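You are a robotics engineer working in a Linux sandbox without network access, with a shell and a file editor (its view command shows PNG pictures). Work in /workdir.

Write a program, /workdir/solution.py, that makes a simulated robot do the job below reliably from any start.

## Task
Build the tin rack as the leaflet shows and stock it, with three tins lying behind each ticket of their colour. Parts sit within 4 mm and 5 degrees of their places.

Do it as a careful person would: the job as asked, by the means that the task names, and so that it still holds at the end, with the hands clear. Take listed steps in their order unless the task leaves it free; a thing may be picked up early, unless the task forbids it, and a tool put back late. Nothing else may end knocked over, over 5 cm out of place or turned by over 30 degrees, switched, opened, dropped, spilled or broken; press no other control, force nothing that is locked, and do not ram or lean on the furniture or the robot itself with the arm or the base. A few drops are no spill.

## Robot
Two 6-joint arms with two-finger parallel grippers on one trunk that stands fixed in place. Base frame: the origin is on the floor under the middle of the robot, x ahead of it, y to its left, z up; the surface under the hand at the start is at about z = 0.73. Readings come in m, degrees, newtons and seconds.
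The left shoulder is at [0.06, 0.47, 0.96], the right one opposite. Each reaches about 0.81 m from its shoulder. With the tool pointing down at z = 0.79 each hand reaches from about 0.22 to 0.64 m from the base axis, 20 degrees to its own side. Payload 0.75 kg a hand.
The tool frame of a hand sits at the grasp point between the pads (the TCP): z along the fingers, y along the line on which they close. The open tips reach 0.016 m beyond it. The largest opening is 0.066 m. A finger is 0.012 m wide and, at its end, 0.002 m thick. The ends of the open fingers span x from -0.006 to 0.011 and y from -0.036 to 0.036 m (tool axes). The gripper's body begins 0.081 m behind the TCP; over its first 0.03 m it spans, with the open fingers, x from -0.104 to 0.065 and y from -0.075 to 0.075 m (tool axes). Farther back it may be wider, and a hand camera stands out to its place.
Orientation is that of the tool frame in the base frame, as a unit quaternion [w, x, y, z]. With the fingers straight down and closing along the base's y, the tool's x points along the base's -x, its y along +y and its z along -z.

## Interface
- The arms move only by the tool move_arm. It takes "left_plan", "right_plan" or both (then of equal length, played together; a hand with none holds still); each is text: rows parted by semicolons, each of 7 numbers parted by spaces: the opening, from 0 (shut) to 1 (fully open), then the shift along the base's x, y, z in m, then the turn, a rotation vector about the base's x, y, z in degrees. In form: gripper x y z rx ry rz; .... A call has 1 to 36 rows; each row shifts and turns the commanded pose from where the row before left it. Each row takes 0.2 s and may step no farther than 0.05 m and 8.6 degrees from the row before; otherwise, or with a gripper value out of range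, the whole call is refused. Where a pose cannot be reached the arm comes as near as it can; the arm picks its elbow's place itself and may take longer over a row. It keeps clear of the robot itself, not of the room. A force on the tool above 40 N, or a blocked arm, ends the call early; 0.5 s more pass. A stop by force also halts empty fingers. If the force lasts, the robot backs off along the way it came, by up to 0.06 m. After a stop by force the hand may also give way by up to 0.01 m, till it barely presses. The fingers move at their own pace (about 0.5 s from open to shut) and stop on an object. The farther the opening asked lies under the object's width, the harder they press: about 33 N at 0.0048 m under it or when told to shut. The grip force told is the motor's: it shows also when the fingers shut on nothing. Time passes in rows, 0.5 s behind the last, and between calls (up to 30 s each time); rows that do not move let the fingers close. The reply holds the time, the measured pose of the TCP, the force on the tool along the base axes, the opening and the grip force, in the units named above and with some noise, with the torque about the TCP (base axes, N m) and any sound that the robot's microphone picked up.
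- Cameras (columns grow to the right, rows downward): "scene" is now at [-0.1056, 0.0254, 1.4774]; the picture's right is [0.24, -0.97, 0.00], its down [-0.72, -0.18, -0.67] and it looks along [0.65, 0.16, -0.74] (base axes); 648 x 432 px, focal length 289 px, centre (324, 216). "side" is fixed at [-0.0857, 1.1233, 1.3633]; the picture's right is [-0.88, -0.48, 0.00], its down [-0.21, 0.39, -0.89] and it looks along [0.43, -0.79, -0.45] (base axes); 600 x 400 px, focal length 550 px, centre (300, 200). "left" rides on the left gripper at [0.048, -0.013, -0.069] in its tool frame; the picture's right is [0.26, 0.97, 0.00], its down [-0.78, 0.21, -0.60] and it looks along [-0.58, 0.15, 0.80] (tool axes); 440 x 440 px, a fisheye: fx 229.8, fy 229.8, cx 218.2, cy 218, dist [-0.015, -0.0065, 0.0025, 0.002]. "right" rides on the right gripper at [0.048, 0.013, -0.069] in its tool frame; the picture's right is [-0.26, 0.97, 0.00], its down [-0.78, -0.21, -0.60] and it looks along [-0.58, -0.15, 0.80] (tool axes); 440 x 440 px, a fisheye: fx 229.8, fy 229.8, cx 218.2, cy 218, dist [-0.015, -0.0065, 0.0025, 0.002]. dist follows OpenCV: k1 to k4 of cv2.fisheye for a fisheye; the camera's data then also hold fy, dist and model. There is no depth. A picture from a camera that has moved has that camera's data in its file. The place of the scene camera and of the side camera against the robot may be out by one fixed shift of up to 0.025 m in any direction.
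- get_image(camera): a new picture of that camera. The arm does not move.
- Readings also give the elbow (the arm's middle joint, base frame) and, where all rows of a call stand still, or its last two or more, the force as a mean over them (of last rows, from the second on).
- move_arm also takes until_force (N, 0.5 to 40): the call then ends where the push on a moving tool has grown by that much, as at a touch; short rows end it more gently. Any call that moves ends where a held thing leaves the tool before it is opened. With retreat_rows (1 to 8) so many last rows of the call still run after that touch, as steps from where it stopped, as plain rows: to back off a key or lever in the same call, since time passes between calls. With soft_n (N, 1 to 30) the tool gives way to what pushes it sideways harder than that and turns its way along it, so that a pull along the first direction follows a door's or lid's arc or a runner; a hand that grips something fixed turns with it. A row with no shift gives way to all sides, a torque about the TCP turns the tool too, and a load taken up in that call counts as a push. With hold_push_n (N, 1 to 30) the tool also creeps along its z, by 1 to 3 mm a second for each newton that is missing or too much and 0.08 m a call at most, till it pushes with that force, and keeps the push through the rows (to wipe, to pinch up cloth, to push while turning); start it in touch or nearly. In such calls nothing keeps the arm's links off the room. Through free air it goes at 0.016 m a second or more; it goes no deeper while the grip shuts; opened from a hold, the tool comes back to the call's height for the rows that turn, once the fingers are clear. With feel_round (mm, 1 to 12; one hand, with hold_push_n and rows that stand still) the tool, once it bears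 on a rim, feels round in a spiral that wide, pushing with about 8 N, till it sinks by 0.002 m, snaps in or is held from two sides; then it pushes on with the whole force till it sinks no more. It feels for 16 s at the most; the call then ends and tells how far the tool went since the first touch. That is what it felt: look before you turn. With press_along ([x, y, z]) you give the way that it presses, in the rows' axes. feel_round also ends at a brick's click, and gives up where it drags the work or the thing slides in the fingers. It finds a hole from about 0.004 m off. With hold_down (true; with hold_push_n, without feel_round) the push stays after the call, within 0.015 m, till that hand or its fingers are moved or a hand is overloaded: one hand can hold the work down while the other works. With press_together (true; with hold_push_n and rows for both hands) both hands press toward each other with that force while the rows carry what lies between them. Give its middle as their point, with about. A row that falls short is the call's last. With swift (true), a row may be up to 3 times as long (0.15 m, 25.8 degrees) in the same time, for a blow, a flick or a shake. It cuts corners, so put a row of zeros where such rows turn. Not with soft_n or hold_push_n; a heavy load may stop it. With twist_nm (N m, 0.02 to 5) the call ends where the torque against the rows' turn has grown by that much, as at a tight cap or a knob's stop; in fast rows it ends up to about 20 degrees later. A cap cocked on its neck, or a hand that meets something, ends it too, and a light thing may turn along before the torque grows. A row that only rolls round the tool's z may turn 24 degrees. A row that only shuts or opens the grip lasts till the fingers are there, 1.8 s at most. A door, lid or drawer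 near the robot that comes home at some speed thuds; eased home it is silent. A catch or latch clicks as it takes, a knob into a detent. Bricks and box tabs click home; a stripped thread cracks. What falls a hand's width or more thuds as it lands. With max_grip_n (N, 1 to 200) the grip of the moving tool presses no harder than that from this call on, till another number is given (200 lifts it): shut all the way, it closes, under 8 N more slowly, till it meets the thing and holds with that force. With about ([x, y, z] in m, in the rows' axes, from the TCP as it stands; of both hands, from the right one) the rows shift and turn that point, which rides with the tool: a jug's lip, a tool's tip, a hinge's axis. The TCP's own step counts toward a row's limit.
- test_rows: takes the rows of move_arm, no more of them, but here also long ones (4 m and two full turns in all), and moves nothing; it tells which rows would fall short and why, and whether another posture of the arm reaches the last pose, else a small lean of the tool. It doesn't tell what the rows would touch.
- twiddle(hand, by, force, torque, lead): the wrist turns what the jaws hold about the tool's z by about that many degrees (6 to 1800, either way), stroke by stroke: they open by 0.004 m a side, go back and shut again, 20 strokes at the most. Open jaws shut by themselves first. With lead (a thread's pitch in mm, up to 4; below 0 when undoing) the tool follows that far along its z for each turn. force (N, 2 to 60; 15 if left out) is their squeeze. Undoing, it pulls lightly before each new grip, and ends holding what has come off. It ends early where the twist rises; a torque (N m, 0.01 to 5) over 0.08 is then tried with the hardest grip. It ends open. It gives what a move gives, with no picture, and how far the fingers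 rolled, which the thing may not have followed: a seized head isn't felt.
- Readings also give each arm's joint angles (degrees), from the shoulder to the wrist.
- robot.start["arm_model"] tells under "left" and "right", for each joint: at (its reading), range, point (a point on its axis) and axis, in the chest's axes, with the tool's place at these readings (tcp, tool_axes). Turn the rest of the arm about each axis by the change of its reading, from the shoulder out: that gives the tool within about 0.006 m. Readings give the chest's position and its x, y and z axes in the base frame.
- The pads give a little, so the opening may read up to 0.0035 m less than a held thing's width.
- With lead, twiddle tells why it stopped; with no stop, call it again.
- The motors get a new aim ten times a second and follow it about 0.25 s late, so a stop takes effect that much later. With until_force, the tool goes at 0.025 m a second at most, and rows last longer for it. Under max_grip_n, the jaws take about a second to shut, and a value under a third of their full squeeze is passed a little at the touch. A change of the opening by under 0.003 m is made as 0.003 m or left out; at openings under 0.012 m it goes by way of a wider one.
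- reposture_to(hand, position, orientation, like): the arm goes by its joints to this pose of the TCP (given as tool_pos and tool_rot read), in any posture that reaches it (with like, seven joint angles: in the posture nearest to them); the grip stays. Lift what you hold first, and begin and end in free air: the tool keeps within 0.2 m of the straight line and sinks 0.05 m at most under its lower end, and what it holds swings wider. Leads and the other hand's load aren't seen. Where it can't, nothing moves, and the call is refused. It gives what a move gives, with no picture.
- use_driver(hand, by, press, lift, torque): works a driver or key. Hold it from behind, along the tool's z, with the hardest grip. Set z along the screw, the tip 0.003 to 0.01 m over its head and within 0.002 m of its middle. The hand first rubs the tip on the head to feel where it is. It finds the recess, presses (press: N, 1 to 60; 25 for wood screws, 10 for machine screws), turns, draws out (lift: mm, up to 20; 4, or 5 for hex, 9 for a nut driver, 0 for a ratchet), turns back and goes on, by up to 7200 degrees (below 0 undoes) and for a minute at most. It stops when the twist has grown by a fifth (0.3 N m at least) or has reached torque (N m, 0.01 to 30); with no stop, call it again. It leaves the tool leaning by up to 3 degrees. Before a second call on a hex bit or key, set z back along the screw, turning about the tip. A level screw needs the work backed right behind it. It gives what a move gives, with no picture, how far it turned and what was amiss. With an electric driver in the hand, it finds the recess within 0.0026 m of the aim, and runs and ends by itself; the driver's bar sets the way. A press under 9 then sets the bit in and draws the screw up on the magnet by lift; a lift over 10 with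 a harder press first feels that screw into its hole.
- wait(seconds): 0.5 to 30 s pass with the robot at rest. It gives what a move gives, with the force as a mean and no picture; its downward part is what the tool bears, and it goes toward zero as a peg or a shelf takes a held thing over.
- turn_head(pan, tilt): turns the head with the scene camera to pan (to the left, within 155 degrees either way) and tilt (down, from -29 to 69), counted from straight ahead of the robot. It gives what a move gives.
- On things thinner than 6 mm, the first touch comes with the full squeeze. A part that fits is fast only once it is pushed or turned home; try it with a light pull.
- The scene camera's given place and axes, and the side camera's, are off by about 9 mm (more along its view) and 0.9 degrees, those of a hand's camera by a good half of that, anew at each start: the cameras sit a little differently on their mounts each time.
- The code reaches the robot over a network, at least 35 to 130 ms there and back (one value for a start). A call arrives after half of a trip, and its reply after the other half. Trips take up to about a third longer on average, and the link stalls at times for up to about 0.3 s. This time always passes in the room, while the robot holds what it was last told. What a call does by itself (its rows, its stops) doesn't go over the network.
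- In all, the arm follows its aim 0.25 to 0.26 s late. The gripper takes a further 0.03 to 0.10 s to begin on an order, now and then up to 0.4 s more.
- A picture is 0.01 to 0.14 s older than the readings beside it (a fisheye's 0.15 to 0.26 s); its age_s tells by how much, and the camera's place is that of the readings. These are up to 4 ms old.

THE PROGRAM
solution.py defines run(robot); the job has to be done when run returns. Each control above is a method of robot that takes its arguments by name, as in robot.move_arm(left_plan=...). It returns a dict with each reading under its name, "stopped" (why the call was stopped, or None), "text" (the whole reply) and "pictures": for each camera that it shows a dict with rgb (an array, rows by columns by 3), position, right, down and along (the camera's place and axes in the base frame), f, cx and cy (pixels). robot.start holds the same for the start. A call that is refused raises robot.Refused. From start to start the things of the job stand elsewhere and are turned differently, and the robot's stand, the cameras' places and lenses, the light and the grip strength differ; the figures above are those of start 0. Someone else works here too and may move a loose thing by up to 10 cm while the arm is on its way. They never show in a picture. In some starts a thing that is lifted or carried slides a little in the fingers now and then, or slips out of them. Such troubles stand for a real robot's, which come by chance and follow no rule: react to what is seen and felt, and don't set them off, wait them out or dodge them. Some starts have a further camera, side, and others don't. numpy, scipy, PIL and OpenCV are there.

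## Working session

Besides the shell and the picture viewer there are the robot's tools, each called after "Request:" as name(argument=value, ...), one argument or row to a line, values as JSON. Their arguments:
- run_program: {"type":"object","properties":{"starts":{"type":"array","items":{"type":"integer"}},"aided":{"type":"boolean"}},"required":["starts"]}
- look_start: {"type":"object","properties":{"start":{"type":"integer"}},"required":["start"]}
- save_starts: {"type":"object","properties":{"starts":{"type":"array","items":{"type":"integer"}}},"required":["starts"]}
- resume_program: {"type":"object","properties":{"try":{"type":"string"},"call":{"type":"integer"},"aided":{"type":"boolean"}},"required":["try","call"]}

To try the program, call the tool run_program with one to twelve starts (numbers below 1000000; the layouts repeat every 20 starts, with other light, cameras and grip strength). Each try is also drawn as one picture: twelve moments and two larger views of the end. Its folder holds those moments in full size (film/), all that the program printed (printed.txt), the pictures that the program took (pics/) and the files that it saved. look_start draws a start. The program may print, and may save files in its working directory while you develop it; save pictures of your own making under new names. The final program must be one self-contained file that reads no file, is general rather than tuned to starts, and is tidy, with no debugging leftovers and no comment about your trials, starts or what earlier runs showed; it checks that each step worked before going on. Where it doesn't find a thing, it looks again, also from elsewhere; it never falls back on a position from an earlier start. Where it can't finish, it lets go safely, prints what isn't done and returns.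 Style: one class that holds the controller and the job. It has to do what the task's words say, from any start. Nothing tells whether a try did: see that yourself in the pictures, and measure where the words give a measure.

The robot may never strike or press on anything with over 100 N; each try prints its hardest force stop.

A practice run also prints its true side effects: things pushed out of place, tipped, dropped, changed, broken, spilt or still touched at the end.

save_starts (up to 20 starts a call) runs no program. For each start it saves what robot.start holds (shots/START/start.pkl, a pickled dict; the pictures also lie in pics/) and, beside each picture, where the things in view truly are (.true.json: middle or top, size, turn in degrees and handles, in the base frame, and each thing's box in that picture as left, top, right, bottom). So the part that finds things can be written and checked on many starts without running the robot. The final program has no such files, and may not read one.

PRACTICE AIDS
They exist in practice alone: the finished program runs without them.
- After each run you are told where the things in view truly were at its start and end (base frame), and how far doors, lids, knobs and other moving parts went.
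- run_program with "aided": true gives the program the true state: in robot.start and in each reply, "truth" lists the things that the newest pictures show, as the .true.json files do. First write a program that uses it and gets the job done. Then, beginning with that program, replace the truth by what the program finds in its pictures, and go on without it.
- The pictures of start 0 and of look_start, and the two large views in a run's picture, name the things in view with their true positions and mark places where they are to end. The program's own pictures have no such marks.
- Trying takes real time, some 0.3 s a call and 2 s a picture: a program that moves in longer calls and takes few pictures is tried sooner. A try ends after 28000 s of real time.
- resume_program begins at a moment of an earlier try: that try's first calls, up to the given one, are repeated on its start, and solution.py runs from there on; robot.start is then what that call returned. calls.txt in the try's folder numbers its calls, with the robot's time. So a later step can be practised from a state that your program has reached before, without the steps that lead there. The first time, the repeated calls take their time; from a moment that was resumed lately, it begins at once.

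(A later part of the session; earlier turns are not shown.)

```bash
cd /workdir && cat src/30_vision.py src/40_estimate.py
```

```text
# ---------------------------------------------------------------- pictures

DIRECTIONS = 12
TABLE_WOOD = np.array([160.0, 123, 76])


def make_view(picture, camera):
    image = cv2.GaussianBlur(picture["rgb"].astype(np.float32), (0, 0), 0.6)
    centre, dist = np.array([picture["cx"], picture["cy"]]), picture.get("dist")
    rows, columns = np.mgrid[:image.shape[0], :image.shape[1]]
    usable = np.zeros(image.shape[:2], bool)
    usable[4:-4, 4:-4] = True
    if dist is not None:
        usable &= np.hypot(columns - centre[0], rows - centre[1]) < picture["f"]
    return SimpleNamespace(camera=camera, image=image, usable=usable, focal=picture["f"],
                           centre=centre, dist=dist, maps={})


def camera_pose(picture):
    T = shift(*picture["position"])
    T[:3, :3] = Rotation.from_matrix(np.c_[picture["right"], picture["down"], picture["along"]]).as_matrix()
    return T


def project(view, points):
    """The pixels of points in the camera's frame."""
    if view.dist is None:
        return points[..., :2] / np.maximum(points[..., 2:], 1e-3) * view.focal + view.centre
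    radius = np.hypot(points[..., 0], points[..., 1]) + 1e-12
    angle = np.arctan2(radius, points[..., 2])
    scale = view.focal * angle * np.polyval([*view.dist[::-1], 1], angle ** 2) / radius
    return points[..., :2] * scale[..., None] + view.centre


def pixel_index(view, pixels):
    height, width = view.usable.shape
    index = np.rint(pixels).astype(int)
    return np.clip(index[..., 1], 0, height - 1), np.clip(index[..., 0], 0, width - 1)


def hidden(eye, points, planes, growth):
    """Which points lie behind one of the convex solids, each grown by its amount."""
    if not len(points):
        return np.zeros(0, bool)
    at_eye = planes[..., :3] @ eye + planes[..., 3] - growth[:, None]
    at_point = (points @ planes[..., :3].reshape(-1, 3).T).reshape(len(points), *at_eye.shape)
    at_point += planes[..., 3] - growth[:, None]
    i, j = np.nonzero(~((at_point > 0) & (at_eye > 0)).any(2))
    a, b = at_eye[j], at_point[i, j]
    crossing = a / np.where(a == b, 1e-12, a - b)
    through = np.where(a > 0, crossing, 0).max(1) < np.where(b > 0, crossing, 1).min(1)
    return np.bincount(i[through], minlength=len(points)) > 0


def edge_samples(view, shape, T, step):
    """Points along the edges that would show of a shape at pose T in the camera's frame."""
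    E = shape.edges
    a, middle, b = (project(view, apply(T, E[:, :3] + s * (E[:, 3:6] - E[:, :3]))) for s in (0, 0.5, 1))
    length = np.linalg.norm(a - middle, axis=1) + np.linalg.norm(b - middle, axis=1)
    count = np.minimum(length / step + np.arange(len(E)) * 0.618 % 1, 200 / step).astype(int)
    which = np.repeat(np.arange(len(E)), count)
    share = (np.arange(len(which)) - np.repeat(np.cumsum(count) - count, count) + 1) / (count[which] + 1)
    E = E[which]
    along = E[:, 3:6] - E[:, :3]
    points = E[:, :3] + along * share[:, None]
    pixels = project(view, apply(T, points))
    tangent = unit(project(view, apply(T, points + 0.01 * along)) - pixels)
    normals = np.c_[-tangent[:, 1], tangent[:, 0]]
    w1, w2 = (np.sum((project(view, apply(T, points + E[:, k:k + 3])) - pixels) * normals, 1) for k in (6, 9))
    keep = np.where(w1 * w2 > 0, np.maximum(abs(w1), abs(w2)) > 1.5,
                    (np.minimum(abs(w1), abs(w2)) > 2.2) & (E[:, 13] == 0))
    keep &= view.usable[pixel_index(view, pixels)]
    return points[keep], normals[keep], (-E[:, 12] * np.sign(w1))[keep], E[keep, 14].astype(int)


def find_edges(view, pixels, normals, polarity, reach, spread):
    """How far along its normal each sample's edge lies in the picture, and how clear it is."""
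    offsets = np.arange(-reach - 1, reach + 1.01, 0.5)
    tangents = np.c_[normals[:, 1], -normals[:, 0]]
    strips = []
    for side in (-1.3, 0, 1.3):
        grid = ((pixels + side * tangents)[:, None] + normals[:, None] * offsets[:, None]).astype(np.float32)
        strips.append(cv2.remap(view.image, grid[..., 0], grid[..., 1], cv2.INTER_CUBIC,
                                borderMode=cv2.BORDER_REPLICATE))
    profile = sum(strips) / 3
    level = profile.mean((1, 2))[:, None] + 30
    slope = profile[:, 2:] - profile[:, :-2]
    size = np.linalg.norm(slope, axis=2) / level
    sideways = np.linalg.norm(strips[2] - strips[0], axis=2)[:, 1:-1] / 2.6 / level
    allowed = (slope.sum(2) * polarity[:, None] >= 0) & (sideways < 0.45 * size) & (size > 0.03)
    inner = size[:, 1:-1]
    peak = (inner >= size[:, :-2]) & (inner > size[:, 2:]) & allowed[:, 1:-1]
    clear = peak * inner / (inner + 0.08)
    best = (clear * np.exp(-0.5 * (offsets[2:-2] / spread) ** 2)).argmax(1)
    rows = np.arange(len(best))
    before, top, after = (size[rows, best + k] for k in range(3))
    fraction = np.clip(0.5 * (before - after) / np.minimum(before - 2 * top + after, -1e-9), -0.5, 0.5)
    return offsets[best + 2] + 0.5 * fraction, clear[rows, best]


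def edge_maps(view, blur):
    """For each direction, how near an edge of that direction is to each pixel."""
    if not view.maps:
        light = np.log(cv2.GaussianBlur(view.image, (0, 0), 0.7) + 25)
        gx, gy = (cv2.Sobel(light, cv2.CV_32F, *order, scale=1 / 8) for order in ((1, 0), (0, 1)))
        xx, yy, xy = (gx * gx).sum(2), (gy * gy).sum(2), (gx * gy).sum(2)
        strength = (xx + yy) / (xx + yy + 0.05 ** 2) * view.usable
        doubled = np.arctan2(2 * xy, xx - yy)
        view.maps[0] = [(strength * np.exp(4 * (np.cos(doubled - 2 * np.pi * k / DIRECTIONS) - 1))).astype(np.float32)
                        for k in range(DIRECTIONS)]
    if blur not in view.maps:
        kernel = np.ones((2 * int(0.7 * blur) + 1,) * 2, np.uint8)
        soft = [cv2.GaussianBlur(cv2.dilate(m, kernel), (0, 0), 0.6 * blur) for m in view.maps[0]]
        view.maps[blur] = np.array(soft)
    return view.maps[blur]


def direction_index(normals):
    return np.rint(np.arctan2(normals[:, 1], normals[:, 0]) / np.pi * DIRECTIONS).astype(int) % DIRECTIONS


def overall(matches):
    """The count of edge points and the share of them that matched, over several things."""
    counts, shares = np.array(list(matches.values())).T
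    return counts.sum(), counts @ shares / max(counts.sum(), 1)


def filling(view, likeness, pixels):
    """How far the inside of an outline, given by its pixels, has the wanted colour."""
    inside = pixels + 0.35 * (pixels.mean(-2, keepdims=True) - pixels)
    return np.minimum(likeness[pixel_index(view, inside)].mean(-1) + 0.15, 1)


def colour_maps(image, wood):
    """How well each pixel fits each colour, given the colour of the table's wood."""
    balanced = image * (np.array([0.70, 0.54, 0.33]) / wood) ** 0.6 / np.max(wood) ** 0.4 * 0.87
    hue, saturation, value = cv2.split(cv2.cvtColor(balanced.astype(np.float32), cv2.COLOR_RGB2HSV))

    def tinted(middle, width):
        away = (hue - middle + 180) % 360 - 180
        return np.exp(-(away / width) ** 4) * np.clip(4 * saturation - 0.6, 0, 1) * np.clip(12 * value - 0.8, 0, 1)

    maps = {"red": tinted(358, 17), "green": tinted(105, 38), "teal": tinted(172, 22), "blue": tinted(222, 26)}
    light = np.clip((value - 0.48) / 0.14, 0, 1)
    maps["brown"] = tinted(22, 14) * (1 - light * np.clip((hue - 25) / 6, 0, 1))
    maps["wood"] = tinted(37, 16) * light * (1 - maps["brown"])
    maps["white"] = np.clip((0.36 - saturation) / 0.15, 0, 1) * light
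    maps["not teal"] = 1 - maps["teal"]
    maps["label"] = np.maximum.reduce([maps[colour] for colour in LANES])
    return maps


# ---------------------------------------------------------------- collisions

NEAR = 0.03


def solids(things):
    """The convex solids of (name, shape, pose) triples, with their bounding boxes."""
    middles = np.vstack([apply(T, shape.bounds.mean(1)) for _, shape, T in things])
    halves = np.vstack([np.ptp(shape.bounds, axis=1) / 2 @ abs(T[:3, :3]).T for _, shape, T in things])
    return SimpleNamespace(
        planes=np.vstack([shape.planes @ inv(T) for _, shape, T in things]),
        names=np.array([name for name, shape, _ in things for _ in shape.planes]),
        low=middles - halves - NEAR, high=middles + halves + NEAR)


def skin(things):
    return np.vstack([apply(T, shape.skin) for _, shape, T in things])


def clearance(points, obstacles):
    """The least distance from each cloud of points to the solids, up to NEAR; below zero inside them."""
    flat = points.reshape(-1, 3)
    x, y, z = np.ascontiguousarray(flat.T)
    gaps = np.full(len(flat), NEAR)
    near = ((obstacles.low < (x.max(), y.max(), z.max())) & (obstacles.high > (x.min(), y.min(), z.min()))).all(1)
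    for planes, low, high in zip(obstacles.planes[near], obstacles.low[near], obstacles.high[near]):
        i = np.flatnonzero((z < high[2]) & (x > low[0]) & (x < high[0]) & (y > low[1]) & (y < high[1]))
        gaps[i] = np.minimum(gaps[i], (planes[:, :3] @ flat[i].T + planes[:, 3:]).max(0))
    return gaps.reshape(points.shape[:-1]).min(-1)


# ---------------------------------------------------------------- grasps

def make_grasps(shape):
    """The ways to hold a part: tool poses in its frame, their costs, and which two fit on it together."""
    poses, costs = [], []
    for x, z, cost in shape.pads:
        lever = x - shape.middle[0] / MM
        for yaw, pitch in ((yaw, pitch) for yaw in (0, 180) for pitch in shape.pitches):
            poses.append(hand_pose((x * MM, 0, z * MM), yaw, pitch) @ shift(*-PAD))
            costs.append(cost + (lever * shape.weight / 90) ** 2 + (lever / 110) ** 2 + 0.4 * (pitch / 60) ** 2)
    body = skin([("", PALM, np.eye(4)), ("", LENS, shift(*LENS_PLACE))])
    free = clearance(apply(np.array(poses), body), solids([("", shape, np.eye(4))])) > 8 * MM
    poses, costs = np.array(poses)[free], np.array(costs)[free]
    balls = np.array([(x, side * (y + shape.width / 2 * (z > -60)), z, r)
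                      for x, y, z, r in HAND_BALLS for side in (-1, 1)]) * MM
    first, second = (apply(T @ poses, balls[:, :3]).reshape(-1, 3) for T in (np.eye(4), shape.turnover))
    reach = np.tile(balls[:, 3], len(poses)) + 2 * MM
    apart = [(cdist(centres, second) > balls[:, 3:] + reach).reshape(len(balls), len(poses), -1).all((0, 2))
             for centres in first.reshape(len(poses), -1, 3)]
    return SimpleNamespace(poses=poses, costs=costs, apart=np.array(apart))


def rolled(grasps, angle):
    """The grasps with the hand leant sideways about the pads, by degrees."""
    pads = shift(*np.moveaxis(apply(grasps, PAD[None])[..., 0, :], -1, 0))
    return pads @ turn(0, np.asarray(angle) * DEG) @ inv(pads) @ grasps


def raised(T, height):
    return shift(z=height) @ T


def approach(tool):
    """Where the hand waits before it takes hold, and where it goes after letting go."""
    return raised(tool, 0.03) @ shift(z=-0.025)


# ---------------------------------------------------------------- the controller and the job

def spread(shifts, turns):
    """Six standard deviations, from mm and degrees."""
    return np.r_[np.broadcast_to(shifts, 3) * MM, np.broadcast_to(turns, 3) * DEG]


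ARM_ERROR = np.array([1.0, 1.5, 1.5, 2.2, 2.2, 2.5]) * DEG
ARM_DRIFT = spread(0.9, 0.25)
SLIDE = spread((1.5, 0, 1.5), (0, 1.5, 0))
WOBBLE = spread(0.1, 0.15)
NUDGE = spread((1.5, 1.5, 0), (0, 0, 0.5))
GOOD_MATCH = 0.35
HANDOVER = 1.2
BACK_OFF = 0.05
RELEASE = 9
PUSH = 7 * MM


def seats(kind):
    """The places of a kind of part on the base, from left to right."""
    floor = BASE_TOP - POCKET_DEPTH
    return {"ramp": [at(0, y, floor) for y in LANES.values()],
            "divider": [at(0, y, BASE_TOP) for y in SLOTS],
            "header": [at(99.1, 0, BASE_TOP + 50.2, -90)],
            "ticket": [at(-101.5, y, floor + 58 - TICKET_DEPTH, -90) for y in LANES.values()]}[kind]


def tin_seat(colour, row):
    x = -95.5 + TIN_RADIUS * (1 + 1.968 * row)
    return at(x, LANES[colour], BASE_TOP - POCKET_DEPTH + ramp_top(x) + 1.016 * TIN_RADIUS, -90)


class RackBuilder:
    """Keeps one Kalman filter over the arms' errors and all things' poses, and does the job by it."""

    def __init__(self, robot):
        self.robot = robot
        self.reply = robot.start
        self.random = np.random.default_rng(0)
        self.covariance = np.zeros((0, 0))
        self.frames, self.arms, self.things = {}, {}, {}
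        self.seated, self.views = {}, {}
        self.grasps = {kind: make_grasps(shape) for kind, shape in SHAPES.items() if hasattr(shape, "pads")}
        self.head = camera_pose(robot.start["pictures"]["scene"])
        self.add_frame("scene camera", "head", np.eye(4), spread(14, 0.7))
        for hand in HANDS:
            self.add_arm(hand)

    # ------------------------------------------------------------ the estimate

    def add_states(self, deviations):
        size = len(self.covariance)
        self.covariance = np.pad(self.covariance, (0, 6))
        self.covariance[size:, size:] = np.diag(deviations ** 2)
        return slice(size, size + 6)

    def add_frame(self, name, parent, local, deviations):
        self.frames[name] = SimpleNamespace(parent=parent, local=local, index=self.add_states(deviations))

    def add_thing(self, name, kind, parent, local, deviations):
        self.add_frame(name, parent, local, deviations)
        self.things[name] = SimpleNamespace(kind=kind, shape=SHAPES[kind], votes=dict.fromkeys(LANES, 0.0),
                                            origin=self.pose(name), doubtful=False, misses=0, searches=0)

    def add_arm(self, hand):
        start = self.robot.start
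        model = start["arm_model"][hand]
        shoulder = np.array(model["point"][1]) + start["chest position"]
        angles = inverse(shoulder, self.read_pose(hand))[0]
        signs = np.sign(np.sum(jacobian(shoulder, angles)[3:].T * np.array(model["axis"])[REAL_JOINTS], 1))
        mount = inv(self.read_pose(hand)) @ camera_pose(start["pictures"][hand])
        self.arms[hand] = SimpleNamespace(
            shoulder=shoulder, signs=signs, mount=mount, angles=angles, aim=self.read_pose(hand),
            lag=LAG.copy(), lag_doubt=np.tile(np.diag(LAG_DOUBT ** 2), (6, 1, 1)),
            error=np.zeros(6), index=self.add_states(ARM_ERROR), opening=FULL_GAP, gap=FULL_GAP, held=None)
        self.add_frame(hand, hand + " arm", np.eye(4), ARM_DRIFT)
        self.add_frame(hand + " camera", hand, mount, spread(3.5, 0.35))

    def pose(self, name):
        if name is None:
            return np.eye(4)
        if name == "head":
            return self.head
        if name.endswith(" arm"):
            hand = name.split()[0]
            return forward(self.arms[hand].shoulder, self.joints(hand))
        return self.pose(self.frames[name].parent) @ self.frames[name].local

    def joints(self, hand):
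        return self.arms[hand].angles + self.arms[hand].error

    def sensitivity(self, name):
        """How a frame moves, about the base's origin, with each state of the filter."""
        if name in self.frames:
            J = self.sensitivity(self.frames[name].parent)
            J[:, self.frames[name].index] = adjoint(self.pose(name))
            return J
        J = np.zeros((6, len(self.covariance)))
        if name and name.endswith(" arm"):
            hand = name.split()[0]
            arm = self.arms[hand]
            J[:, arm.index] = adjoint(shift(*self.pose(name)[:3, 3])) @ jacobian(arm.shoulder, self.joints(hand))
        return J

    def uncertainty(self, name, against):
        """The standard deviations of one frame against another, in its own axes."""
        J = adjoint(inv(self.pose(name))) @ (self.sensitivity(name) - self.sensitivity(against))
        return np.sqrt(np.diag(J @ self.covariance @ J.T))

    def remember(self):
        return ({name: frame.local for name, frame in self.frames.items()},
                {hand: arm.error for hand, arm in self.arms.items()})

    def correct(self, memory, change):
        """Sets the estimate to a remembered one, changed by a vector of the filter's states."""
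        steps = change.reshape(-1, 6)
        moves = shift(*steps[:, :3].T)
        moves[:, :3, :3] = Rotation.from_rotvec(steps[:, 3:]).as_matrix()
        for name, frame in self.frames.items():
            frame.local = memory[0][name] @ moves[frame.index.start // 6]
        for hand, arm in self.arms.items():
            arm.error = memory[1][hand] + change[arm.index]

    def snapshot(self):
        return self.remember(), self.covariance.copy()

    def go_back(self, snapshot):
        self.correct(snapshot[0], np.zeros(len(self.covariance)))
        self.covariance = snapshot[1].copy()

    def loosen(self, name, deviations, pivot=np.eye(4)):
        """Admits that a frame may have shifted along, and turned about, the axes of a pivot on it."""
        A, index = adjoint(pivot), self.frames[name].index
        self.covariance[index, index] += A @ np.diag(deviations ** 2) @ A.T

    def fade(self, name, share):
        index = self.frames[name].index
        self.covariance[index] *= share
        self.covariance[:, index] *= share

    def hang(self, name, parent, symmetry=np.eye(4)):
        """Makes a thing ride on another frame from now on, where it is and as surely as it is known."""
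        frame, T, F = self.frames[name], self.pose(name) @ symmetry, np.eye(len(self.covariance))
        F[frame.index] = adjoint(inv(T)) @ (self.sensitivity(name) - self.sensitivity(parent))
        self.covariance = F @ self.covariance @ F.T
        frame.parent, frame.local = parent, inv(self.pose(parent)) @ T

    def assume(self, name, local, deviations, axes=range(6), pivot=np.eye(4)):
        """Puts a thing at a pose on its parent along some of a pivot's six axes, whatever was known of them."""
        frame, chosen = self.frames[name], np.isin(range(6), axes)
        step = to_step(inv(local @ pivot) @ frame.local @ pivot)
        frame.local = local @ pivot @ to_pose(step * ~chosen) @ inv(pivot)
        F = np.eye(len(self.covariance))
        F[frame.index, frame.index] = adjoint(pivot) @ np.diag(~chosen) @ adjoint(inv(pivot))
        self.covariance = F @ self.covariance @ F.T
        self.loosen(name, deviations * chosen, pivot)

    def read_pose(self, hand):
        T = shift(*self.reply[hand + "_tool_pos"])
        T[:3, :3] = Rotation.from_quat(np.roll(self.reply[hand + "_tool_rot"], -1)).as_matrix()
        return T

    def read_angles(self, hand):
        """The coarse joint readings, sharpened by the reading of the tool's pose."""
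        arm, precision = self.arms[hand], spread(0.1, 0.07)
        angles = np.array(self.reply[hand + "_joint angles"])[REAL_JOINTS] * DEG * arm.signs
        J = jacobian(arm.shoulder, angles) / precision[:, None]
        miss = difference(forward(arm.shoulder, angles), self.read_pose(hand)) / precision
        return angles + np.linalg.solve(J.T @ J + np.eye(6) / (0.05 * DEG) ** 2, J.T @ miss)

    def take_reply(self, reply):
        """Reads the arms; what is known of a hand's own drift fades as it moves."""
        self.reply = reply
        for hand, arm in self.arms.items():
            before, arm.angles = arm.angles, self.read_angles(hand)
            arm.gap = reply[hand + "_finger_gap"]
            way = np.linalg.norm(arm.angles - before)
            if way > 0.3 * DEG:
                share = 0.97 * np.exp(-way / (90 * DEG))
                self.frames[hand].local = to_pose(share * to_step(self.frames[hand].local))
                self.fade(hand, share)
                self.loosen(hand, ARM_DRIFT * np.sqrt(1 - share ** 2))

    def hand_pieces(self, hand, tool, gap):
        """The two fingers, the palm and the lens of a hand, as (name, shape, pose)."""
        lens = shift(*self.arms[hand].mount[:3, 3])
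        pieces = [("finger", FINGERS[side], tool @ shift(y=side * gap / 2)) for side in (-1, 1)]
        return pieces + [("palm", PALM, tool), (hand + " lens", LENS, tool @ lens)]

    def arm_pieces(self, hand, joints=None, gap=None):
        arm = self.arms[hand]
        frames = links(arm.shoulder, self.joints(hand) if joints is None else joints)
        tool = frames[5] @ self.frames[hand].local
        return self.hand_pieces(hand, tool, arm.gap if gap is None else gap) + [
            ("arm", FOREARM_LINK, frames[2]), ("arm", UPPER_LINK, frames[1])]

    def thing_pieces(self, without=()):
        return [(name, thing.shape, self.pose(name)) for name, thing in self.things.items() if name not in without]

    def family(self, name):
        """A thing and all that is known to stand on it."""
        return [name] + [other for other, thing in self.things.items()
                         if self.frames[other].parent == name and not thing.doubtful]

    def middle(self, name):
        return apply(self.pose(name), self.things[name].shape.middle)

    def holder(self, name):
        return next((hand for hand, arm in self.arms.items() if arm.held == name), None)

    def pads_on(self, hand, name):
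        """The frame between a hand's pads, in a thing's frame."""
        return inv(self.pose(name)) @ self.pose(hand) @ shift(*PAD)

    def colour(self, name):
        votes = self.things[name].votes
        return max(votes, key=votes.get)
```

```bash
cd /workdir && cat src/50_look.py src/60_motion.py
```

```text
    # ------------------------------------------------------------ looking

    def take_picture(self, camera):
        picture = self.robot.get_image(camera=camera)["pictures"][camera]
        if camera == "scene":
            self.head = camera_pose(picture)
        return make_view(picture, camera + " camera")

    def screens(self, camera):
        """All that can hide something from a camera."""
        own_lens = camera.replace("camera", "lens")
        pieces = self.thing_pieces() + self.arm_pieces("left") + self.arm_pieces("right")
        screens = solids([piece for piece in pieces if piece[0] != own_lens])
        robot = 8 * MM if camera == "scene camera" else 1.5 * MM
        growth = {"finger": robot, "base": -0.4 * MM, "leaflet": 5 * MM}
        screens.growth = np.array([growth.get(name, 0.6 * MM if name in self.things else 3 * robot)
                                   for name in screens.names])
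        return screens

    def in_sight(self, eye, name, points, screens):
        """Which points of a thing, given in the base frame, nothing hides from the eye."""
        if not len(points):
            return np.zeros(0, bool)
        low, high = np.minimum(points.min(0), eye), np.maximum(points.max(0), eye)
        near = ((screens.low + NEAR / 2 < high) & (screens.high - NEAR / 2 > low)).all(1) | (screens.names == name)
        growth = np.where(screens.names == name, -0.4 * MM, screens.growth)
        return ~hidden(eye, points, screens.planes[near], growth[near])

    def sample(self, view, names, step):
        """The things' visible edge points, and how their pixels move with the filter's states."""
        camera, screens = self.pose(view.camera), self.screens(view.camera)
        to_camera, camera_moves = inv(camera), self.sensitivity(view.camera)
        rows = []
        for number, name in enumerate(names):
            T = self.pose(name)
            points, normals, polarity, groups = edge_samples(view, self.things[name].shape, to_camera @ T, step)
            keep = self.in_sight(camera[:3, 3], name, apply(T, points), screens)
            points = apply(T, points[keep])
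            local = apply(to_camera, points)
            pixels = project(view, local)
            slope = np.stack([(project(view, local + 1e-5 * axis) - pixels) / 1e-5 for axis in camera[:3, :3]], -1)
            motion = np.concatenate([slope, np.cross(points[:, None], slope)], -1)
            rows.append((pixels, normals[keep], polarity[keep], groups[keep] + 1000 * number,
                         np.linalg.norm(local, axis=1), motion @ (self.sensitivity(name) - camera_moves)))
        fields = ("pixels", "normals", "polarity", "groups", "distance", "motion")
        return SimpleNamespace(**{field: np.concatenate(column) for field, column in zip(fields, zip(*rows))})

    def fit_roughly(self, view, names, memory):
        """Searches the likely changes of the estimate for the one that lays most edges on the picture's."""
        change = np.zeros(len(self.covariance))
        found = self.sample(view, names, 9)
        if len(found.pixels) < 6:
            return change
        values, vectors = np.linalg.eigh(self.covariance)
        root = vectors * np.sqrt(np.maximum(values, 0))
        moves = (found.motion @ root).reshape(-1, len(change)) / np.sqrt(len(found.pixels))
        power, modes = np.linalg.eigh(moves.T @ moves)
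        blur = min(np.sqrt(power.sum()) / 2.2, 9)
        if blur < 0.6:
            return change
        count = min(10, np.sum(power > 0.1))
        basis, best, scatter = root @ modes[:, -count:], np.zeros(count), np.eye(count) * 1.2
        for level in [b for b in (8, 5, 3, 2) if b < 1.3 * blur] + [1.2]:
            pick = self.random.permutation(len(found.pixels))[:300]
            maps, directions = edge_maps(view, level), direction_index(found.normals[pick])
            slope, origin = (found.motion[pick] @ basis).reshape(-1, count), best
            for _ in range(3 if level == 1.2 else 2):
                tries = best + self.random.standard_normal((1200, count)) @ scatter.T
                pixels = found.pixels[pick] + ((tries - origin) @ slope.T).reshape(len(tries), -1, 2)
                scores = maps[(directions, *pixel_index(view, pixels))].mean(1) - 0.004 * (tries ** 2).sum(1)
                elite = tries[np.argsort(-scores)[:40]]
                best = elite.mean(0)
                scatter = np.linalg.cholesky(1.5 * np.atleast_2d(np.cov(elite.T)) + 1e-3 * np.eye(count))
            change = basis @ best
            self.correct(memory, change)
            if level > 2:
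                found = self.sample(view, names, 9)
                if len(found.pixels) < 6:
                    break
        return change

    def fit_finely(self, view, names, memory, change):
        """An iterated Kalman update by the edges found near the expected ones."""
        size = len(change)
        for reaches in (((4, 1.8), (3, 1.3)), ((2, 1.0), (2, 0.8), (2, 0.8))):
            found, origin = self.sample(view, names, 5), change
            if not len(found.pixels):
                return change, self.covariance, {name: (0, 0.0) for name in names}
            slope = np.einsum("ni,nij->nj", found.normals, found.motion)
            groups, member = np.unique(found.groups, return_inverse=True)
            members = np.equal.outer(np.arange(len(groups)), member).astype(float)
            shared = members @ (0.25 ** 2 + (0.3 * MM * view.focal / found.distance) ** 2) / members.sum(1)
            for reach, width in reaches:
                pixels = found.pixels + found.motion @ (change - origin)
                offsets, clear = find_edges(view, pixels, found.normals, found.polarity, reach, width)
                weights = 3 * clear / (1 + (offsets / (0.7 * width)) ** 2) ** 2
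                rows = np.c_[slope, offsets + slope @ change]
                sums = members @ (rows * weights[:, None])
                normal = (rows.T * weights) @ rows - (sums.T / (members @ weights + 1 / shared)) @ sums
                covariance = np.linalg.solve(np.eye(size) + self.covariance @ normal[:-1, :-1], self.covariance)
                change = covariance @ normal[:-1, -1]
            self.correct(memory, change)
        hits, owner = (clear > 0) & (abs(offsets) < 0.9), found.groups // 1000
        matches = {name: (int(np.sum(owner == k)), hits[owner == k].sum() / max(np.sum(owner == k), 1))
                   for k, name in enumerate(names)}
        return change, (covariance + covariance.T) / 2, matches

    def fit(self, view, names):
        """Corrects the estimate by those things that match the picture; tells each one's match."""
        memory = self.remember()
        change = self.fit_roughly(view, names, memory)
        change, covariance, matches = self.fit_finely(view, names, memory, change)
        good = [name for name in names if matches[name][0] >= 6 and matches[name][1] >= GOOD_MATCH]
        if good and any(matches[name][0] >= 12 for name in names if name not in good):
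            change, covariance, _ = self.fit_finely(view, good, memory, change)
        if sum(matches[name][0] for name in good) >= 12:
            self.covariance = covariance
        else:
            self.correct(memory, 0 * change)
        return matches

    def fit_widely(self, view, name, names, plain):
        """Fits things; if less than the plain share matches, tries whether the one that bears them has shifted."""
        hand, before = self.holder(name), self.snapshot()
        leeway = (SLIDE, self.pads_on(hand, name)) if hand else (NUDGE, np.eye(4))
        best, kept = self.fit(view, names), self.snapshot()
        for scale in (3, 8, 8):
            count, share = overall(best)
            if count < 12 or share >= plain:
                break
            self.go_back(before)
            self.loosen(name, scale * leeway[0], leeway[1])
            matches = self.fit(view, names)
            new_count, new_share = overall(matches)
            if new_share >= max(0.5, share + 0.15) and new_count * new_share >= count * share + 5:
                best, kept = matches, self.snapshot()
        self.go_back(kept)
        return best

    def read_colours(self, view, name):
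        """The share of a tin's or ticket's visible label that has each colour."""
        camera = self.pose(view.camera)
        points = apply(self.pose(name), self.things[name].shape.spots)
        index = pixel_index(view, project(view, apply(inv(camera), points)))
        keep = view.usable[index] & self.in_sight(camera[:3, 3], name, points, self.screens(view.camera))
        if keep.sum() < 3:
            return dict.fromkeys(LANES, 0.0)
        maps = colour_maps(view.image[index][None, keep], TABLE_WOOD)
        return {colour: float(maps[colour].mean()) for colour in LANES}

    def look(self, camera, *single):
        """Takes a picture and corrects the estimate by it; the named things are fitted one by one."""
        view = self.views[camera] = self.take_picture(camera)
        self.study(view, single)
        return view

    def study(self, view, single=()):
        """Fits the base and each tray with what stands on it, the plainest to see first; notes what is amiss."""
        to_camera = inv(self.pose(view.camera))
        families, sizes = {}, {}
        for name, thing in self.things.items():
            root, T = self.frames[name].parent or name, to_camera @ self.pose(name)
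            if name in (*single, "leaflet") or root in HANDS or thing.doubtful or self.things[root].doubtful:
                continue
            if view.dist is None or np.linalg.norm(T[:3, 3]) < 0.48:
                size = len(edge_samples(view, thing.shape, T, 9)[0])
                if size:
                    families.setdefault(root, []).append(name)
                    sizes[root] = sizes.get(root, 0) + size * (3 if name == "base" else 1)
        view.matches = {}
        for root in sorted(families, key=sizes.get, reverse=True):
            matches = self.fit_widely(view, root, families[root], 0.45)
            view.matches.update(matches)
            self.note_misses(root, matches)
        for name in single:
            view.matches.update(self.fit_widely(view, name, [name], 0.75))
        for name, (count, share) in view.matches.items():
            thing = self.things[name]
            if thing.kind in ("tin", "ticket") and count >= 6 and share >= GOOD_MATCH:
                for colour, amount in self.read_colours(view, name).items():
                    thing.votes[colour] += amount

    def note_misses(self, root, matches):
        """Doubts a whole family, or one of its loose members, that fails to show in two pictures running."""
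        loose = {name: match for name, match in matches.items() if name not in (root, *self.seated)}
        total, share = overall(matches)
        for name, (count, share) in {**(loose if share > GOOD_MATCH else {}), root: (total / 3, share)}.items():
            thing = self.things[name]
            if count >= 25:
                thing.misses = thing.misses + 1 if share < 0.25 else 0
                thing.doubtful = thing.misses >= 2

    def search_table(self, view, members, xs, ys, yaws):
        """The place on the table where a group of (shape, pose) shows its colours best, and how well."""
        camera = self.pose(view.camera)
        ground = np.array(cuboid(np.linspace(0.3, 0.7, 20), np.linspace(-0.4, 0.4, 30), [TABLE]))
        red, green, blue = view.image[pixel_index(view, project(view, apply(inv(camera), ground)))].T
        wooden = (red > 1.05 * green) & (green > 1.1 * blue) & (green > 0.68 * red)
        if wooden.sum() < 30:
            return None, 0.0
        maps = colour_maps(view.image, np.median(np.c_[red, green, blue][wooden], 0))
        screens = solids([("", shape, T) for shape, T in members])
        eye = camera[:3, 3] - (np.mean(xs), np.mean(ys), TABLE)
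        patches = {}
        for shape, T in members:
            points = apply(T, shape.spots)
            covered = hidden(eye, points, screens.planes, np.full(len(screens.planes), -0.4 * MM))
            for point, colour in zip(points[~covered], np.array(shape.colours)[~covered]):
                patches.setdefault((id(shape), colour), []).append(point)
        places = np.array(cuboid(xs, ys, [TABLE]))
        best = (None, 0.0)
        for yaw in yaws:
            shares = {}
            for key, points in patches.items():
                turned = apply(turn(2, yaw * DEG), points[::len(points) // 48 + 1])
                index = pixel_index(view, project(view, apply(inv(camera), places[:, None] + turned)))
                shares[key] = (maps[key[1]] * view.usable)[index].mean(1) + 0.1
            bounded = (shares.pop((id(members[0][0]), "not teal"), 1.1) - 0.1) ** 1.5
            weights = [min(len(patches[key]), 48) for key in shares]
            scores = (np.exp(np.average(np.log([*shares.values()]), 0, weights)) - 0.1) * bounded
            if scores.max() > best[1]:
                best = (shift(*places[scores.argmax()]) @ turn(2, yaw * DEG), scores.max())
        return best

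    def find_on_table(self, view, name):
        """Searches the table for the base, a tray with what it holds, or the leaflet behind the base."""
        members = [(SHAPES[name], np.eye(4))] + [(SHAPES[kind], T) for kind, T in KIT.get(name, ())]
        xs = np.arange(0.33, 0.72, 0.015)
        if name == "leaflet":
            xs = self.pose("base")[0, 3] + np.arange(0.13, 0.4, 0.015)
        close = np.arange(-0.018, 0.019, 0.004)
        best = (None, 0.0)
        for ys in np.split(np.arange(-40, 40) * 0.015, 4):
            T, score = self.search_table(view, members, xs, ys, range(-24, 25, 8))
            if score > 0.2:
                yaws = np.arctan2(T[1, 0], T[0, 0]) / DEG + np.arange(-8, 9, 2)
                best = max(best, self.search_table(view, members, T[0, 3] + close, T[1, 3] + close, yaws),
                           key=lambda found: found[1])
        return best

    def tie_to_scene_camera(self, name):
        """Gives a thing found in the scene picture that camera's error, along its line of sight."""
        T, eye = self.pose(name), self.pose("scene camera")[:3, 3]
        ray = T[:3, 3] - eye
        onto_table = np.eye(3) - np.outer(ray / ray[2], (0, 0, 1))
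        moves = (adjoint(shift(*-T[:3, 3])) @ self.sensitivity("scene camera"))[:3]
        F, start = np.eye(len(self.covariance)), self.frames[name].index.start
        F[start:start + 3] += T[:3, :3].T @ onto_table @ moves
        self.covariance = F @ self.covariance @ F.T

    def find_kit(self):
        """Finds the base, the trays and the leaflet with the scene camera, turning the head if need be."""
        for head in (None, (0, 50), (20, 45), (-20, 45)):
            if head:
                self.take_reply(self.robot.turn_head(pan=head[0], tilt=head[1]))
            view = self.take_picture("scene")
            for name in ("base", *KIT, "leaflet"):
                if name in self.things or (name != "base" and "base" not in self.things):
                    continue
                T, score = self.find_on_table(view, name)
                if score > 0.4:
                    self.add_thing(name, name, None, T, spread((5, 5, 0.2), (0.03, 0.03, 1.5)))
                    self.tie_to_scene_camera(name)
                    for kind, local in KIT.get(name, ()):
                        self.add_thing(f"{kind} {len(self.things)}", kind, name, local,
                                       spread((1.0, 0.6, 0.3), (0.3, 0.2, 0.5)))
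            if all(name in self.things for name in ("base", *KIT, "leaflet")):
                self.study(view)
                return
        if not all(name in self.things for name in ("base", *KIT)):
            raise RuntimeError("the base or a tray is not to be seen")

    # ------------------------------------------------------------ moving

    def solve(self, hand, tool):
        """The true joint angles that put the tool at a pose."""
        return inverse(self.arms[hand].shoulder, tool @ inv(self.frames[hand].local))[0]

    def strain(self, hand, joints):
        """A cost for coming near the joints' limits; infinite beyond them."""
        angles = joints - self.arms[hand].error
        room = np.minimum(angles - JOINT_LOW, JOINT_HIGH - angles) / DEG
        room[..., 2] = np.minimum(room[..., 2], joints[..., 2] / DEG - 20)
        cost = (np.maximum(1 - room / (10, 5, 20, 30, 20, 25), 0) ** 2).sum(-1)
        return np.where(room.min(-1) > 0, cost, np.inf)

    def lag_causes(self, hand, angles, direction):
        """For each joint, the size of each of the causes that make it trail its command."""
        arm, load = self.arms[hand], np.zeros(6)
        if arm.held:
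            shape = self.things[arm.held].shape
            middle = apply(self.frames[arm.held].local, shape.middle)
            load = shape.weight * rise(arm.shoulder, angles, middle)
        lever = rise(arm.shoulder, angles, (0, 0, -0.11))
        return np.c_[np.ones(6), lever, load, direction, direction * abs(lever)]

    def command(self, hand, angles, direction):
        """The pose to ask for so that joints which turn in these directions get to the angles."""
        arm = self.arms[hand]
        return forward(arm.shoulder, angles + np.sum(arm.lag * self.lag_causes(hand, angles, direction), 1))

    def learn_lag(self, hand, causes, miss, trusted):
        """A step of recursive least squares for the trusted joints."""
        arm = self.arms[hand]
        gain = np.einsum("jab,jb->ja", arm.lag_doubt, causes) * trusted[:, None]
        total = np.sum(gain * causes, 1, keepdims=True) + STICK_SLIP ** 2
        arm.lag = arm.lag + gain / total * np.clip(miss, -DEG, DEG)[:, None]
        arm.lag_doubt = arm.lag_doubt - gain[:, None] * (gain / total)[:, :, None] + np.diag(LAG_DOUBT ** 2) / 300

    def set_aim(self, hand, tool):
        """Goes to a pose by the robot's own means, after which the commanded pose is known exactly."""
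        arm, quaternion = self.arms[hand], np.roll(Rotation.from_matrix(tool[:3, :3]).as_quat(), 1)
        posture = np.insert(inverse(arm.shoulder, tool)[0] * arm.signs / DEG, 2, 0)
        try:
            self.take_reply(self.robot.reposture_to(hand=hand, position=tool[:3, 3].tolist(),
                                                    orientation=quaternion.tolist(), like=posture.tolist()))
            arm.aim = tool
        except self.robot.Refused:
            arm.aim = self.read_pose(hand)

    def send(self, hand, aims):
        """Sends commanded poses as rows, rounded as the robot rounds them; tells whether all of them ran."""
        arm, rows, units = self.arms[hand], [], spread(1000, 1)
        for aim in aims:
            step = difference(arm.aim, aim) / units
            for left in range(int(max(np.linalg.norm(step[:3]) / 0.049, np.linalg.norm(step[3:]) / 8.5)) + 1, 0, -1):
                step = difference(arm.aim, aim) / units / left
                step = np.r_[step[:3].round(4), step[3:].round(2)]
                rows.append(" ".join(f"{value:.4f}" for value in (arm.opening / FULL_GAP, *step)))
                arm.aim = moved(arm.aim, step * units)
        for first in range(0, len(rows), 36):
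            self.take_reply(self.robot.move_arm(**{hand + "_plan": ";".join(rows[first:first + 36])}))
            if self.reply["stopped"]:
                self.set_aim(hand, self.command(hand, arm.angles, np.zeros(6)))
                return False
        return True

    def drive(self, hand, path, pace=1.0, touching=False):
        """Follows a path of true joint angles, leading each joint by what it will trail."""
        arm = self.arms[hand]
        path = np.vstack([self.joints(hand), *path]) - arm.error
        tools = forward(arm.shoulder, path)
        steps = np.array([difference(a, b) for a, b in zip(tools, tools[1:])])
        effort = np.max([np.linalg.norm(steps[:, :3], axis=1) / 0.036, np.linalg.norm(steps[:, 3:], axis=1) / (7 * DEG),
                         abs(np.diff(path, axis=0)).max(1) / (7 * DEG)], axis=0) / pace
        effort = np.r_[0, np.cumsum(effort + 1e-6)]
        speeds = np.r_[0.5, np.ones(int(effort[-1])), 0.55, 0.25]
        marks = np.cumsum(speeds) / speeds.sum() * effort[-1]
        goals = np.stack([np.interp(marks, effort, path[:, j]) for j in range(6)], 1)
        aims, reached, run = [], path[0], np.zeros(6)
        for goal in goals:
            moving = abs(goal - reached) > 0.1 * DEG
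            run = np.where(moving, goal - reached + run * (run * (goal - reached) > 0), run)
            reached = np.where(moving, goal, reached)
            aims.append(self.command(hand, goal, np.sign(run)))
        done = self.send(hand, aims + aims[-1:])
        miss = goals[-1] - arm.angles
        if done and not touching:
            self.learn_lag(hand, self.lag_causes(hand, goals[-1], np.sign(run)), miss, abs(run) > 0.5 * DEG)
        return done and abs(miss).max() < 3 * DEG

    def line(self, hand, start, *poses):
        """The joint angles along straight lines from a start through the poses."""
        path = []
        for before, after in zip((start, *poses), poses):
            count = int(np.linalg.norm(difference(before, after) / spread(6, 3))) + 1
            path += [self.solve(hand, blend(before, after, k / count)) for k in range(1, count + 1)]
        return path

    def glide(self, hand, *poses, pace=0.6, touching=False):
        return self.drive(hand, self.line(hand, self.pose(hand), *poses), pace, touching)

    def press(self, hand, tool, *onward):
        """Goes to a pose and on through others, pushing straight down: each joint is asked beyond by what it gives."""
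        arm = self.arms[hand]
        path = self.line(hand, self.pose(hand), tool)
        lever = rise(arm.shoulder, path[-1], PAD)
        push = -PUSH * LAG[:, 2] * lever / (LAG[:, 2] @ lever ** 2)
        path += [joints + push for joints in path[-1:] + self.line(hand, tool, *onward)]
        return self.drive(hand, path, 0.06 if onward else 0.2, touching=True)

    def grip(self, hand, gap):
        self.arms[hand].opening = min(gap, FULL_GAP)
        self.send(hand, [self.arms[hand].aim])

    def obstacles(self, hand, without=(), other_arm=True):
        pieces = self.thing_pieces((self.arms[hand].held, *without)) + [("room", ROOM, np.eye(4))]
        return solids(pieces + (self.arm_pieces(OTHER[hand]) if other_arm else []))

    def moving_skin(self, hand, gap):
        """The points of a hand and of what it holds, in the tool's frame."""
        pieces, held = self.hand_pieces(hand, np.eye(4), gap), self.arms[hand].held
        if held:
            pieces.append((held, self.things[held].shape, self.frames[held].local))
        return skin(pieces)

    def room_at(self, hand, joints, points, obstacles):
        frames = links(self.arms[hand].shoulder, joints)
        return min(clearance(apply(frames[5], points), obstacles),
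                   clearance(apply(frames[2], FOREARM_LINK.skin), obstacles))

    def find_path(self, hand, goal):
        """Joint angles from here to the goal that keep clear of everything, or None."""
        arm, start = self.arms[hand], self.joints(hand)
        points, obstacles = self.moving_skin(hand, max(arm.gap, arm.opening)), self.obstacles(hand)
        known = {}

        def room(q):
            if q.tobytes() not in known:
                reachable = q is start or q is goal or np.isfinite(self.strain(hand, q))
                known[q.tobytes()] = self.room_at(hand, q, points, obstacles) if reachable else -np.inf
            return known[q.tobytes()]

        def between(a, b):
            count = int(abs((b - a) * (2, 2, 1.5, 1, 1, 1)).max() / (5 * DEG)) + 1
            return [a + (b - a) * k / count for k in range(1, count)] + [b]

        def ways_out(end):
            """Poses above or behind an end, reached without coming nearer to anything."""
            tool = forward(arm.shoulder, end)
            poses = [raised(tool, up) @ shift(z=-back) for up, back in ((0.04, 0), (0.09, 0), (0, 0.05), (0.05, 0.08))]
            ways = [inverse(arm.shoulder, T)[0] for T in poses] + [
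                end + np.array([0, -a, b, 0, a - b, 0]) * DEG for a, b in ((8, 0), (16, 4), (28, 14), (45, 35))]
            least = min(22 * MM, room(end) - 2.5 * MM)
            return [end] + [q for q in ways if all(room(via) > least for via in between(end, q))]

        def free(route):
            """Between its ways out, a route gains room as it leaves either of them."""
            vias = [q for a, b in zip(route[1:-2], route[2:-1]) for q in between(a, b)]
            return all(room(vias[k]) > min(22 * MM, *(room(end) - 1.5 * MM + 0.06 * np.linalg.norm(vias[k] - end)
                                                      for end in (route[1], route[-2])))
                       for k in self.random.permutation(len(vias)))

        routes = [(start, a, b, goal) for a, b in product(ways_out(start), ways_out(goal))]
        for k in self.random.integers(len(routes), size=150):
            middle = (start + goal) / 2 + ((0, -15, 5, 0, 0, 0) + self.random.standard_normal(6) * 18) * DEG
            routes.append((start, routes[k][1], middle, routes[k][2], goal))
        routes.sort(key=lambda route: np.linalg.norm(np.diff(route, axis=0) * (2, 2, 2, 1, 1, 0.6), axis=1).sum())
        route = next(filter(free, routes), None)
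        return route and [q for a, b in zip(route, route[1:]) for q in between(a, b)]

    def travel(self, hand, tool, opening=None, make_way=True):
        """Goes to a pose round all obstacles; the other hand makes way if it is free to."""
        arm, other = self.arms[hand], OTHER[hand]
        if opening is not None:
            arm.opening = opening
        goal = self.solve(hand, tool)
        may_park = make_way and not self.arms[other].held
        if may_park and self.room_at(hand, goal, self.moving_skin(hand, arm.opening),
                                     solids(self.arm_pieces(other))) < NEAR:
            self.park(other)
        path = self.find_path(hand, goal)
        if path is None and may_park and self.park(other):
            path = self.find_path(hand, goal)
        return path is not None and self.drive(hand, path, 0.85 if arm.held else 1.0)

    def rest_pose(self, hand):
        side = np.sign(self.arms[hand].shoulder[1])
        return hand_pose((0.36, 0.52 * side, 1.02), 10 * side)

    def park(self, hand):
        tool = self.rest_pose(hand)
        there = np.linalg.norm(difference(tool, self.pose(hand)) / spread(30, 10)) < 1
        return there or self.travel(hand, tool, make_way=False)

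    def viewpoint(self, hand, target, azimuth, elevation, distance, aim):
        """The tool pose whose camera sees a point from that way, `aim` degrees off the fingers' line."""
        R = hand_pose((0, 0, 0), azimuth, 90 - elevation - aim)
        sight = R[:3, :3] @ (-np.sin(aim * DEG), 0, np.cos(aim * DEG))
        return shift(*(target - distance * sight - R[:3, :3] @ self.arms[hand].mount[:3, 3])) @ R

    def visit(self, hand, target, wishes, make_way=True):
        """Takes the camera to the first of the wished (azimuth, elevation, distance, aim) that it can reach."""
        points, obstacles = self.moving_skin(hand, FULL_GAP), self.obstacles(hand, other_arm=not make_way)
        for wish in wishes:
            tool = self.viewpoint(hand, target, *wish)
            joints = self.solve(hand, tool)
            if (self.strain(hand, joints) < 0.6 and self.room_at(hand, joints, points, obstacles) >= NEAR
                    and self.travel(hand, tool, FULL_GAP, make_way)):
                return True
        return False

    def view_from(self, hand, name, azimuth, elevation, distance):
        """Looks at a thing from about this way, if the hand gets there; the right hand mirrors the azimuth."""
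        side = np.sign(self.arms[hand].shoulder[1])
        wishes = [(side * (azimuth + swing), elevation + tilt, distance + back, 22)
                  for back in (0, 0.04, 0.08) for tilt in (0, -10, 10) for swing in (0, -15, 15, -30, 30)]
        return self.visit(hand, self.pose(name)[:3, 3], wishes) and self.look(hand)

    def survey(self):
        """Finds everything, then lets each hand look at the base and its tray from several sides."""
        for hand in HANDS:
            self.set_aim(hand, self.rest_pose(hand))
        self.find_kit()
        for hand in HANDS:
            tray = max(KIT, key=lambda name: self.arms[hand].shoulder[1] * self.pose(name)[1, 3])
            for wish in (("base", -45, 55, 0.3), ("base", -100, 45, 0.24), ("base", 0, 45, 0.24),
                         (tray, -5, 50, 0.27), (tray, 70, 65, 0.27)):
                self.view_from(hand, *wish)
```

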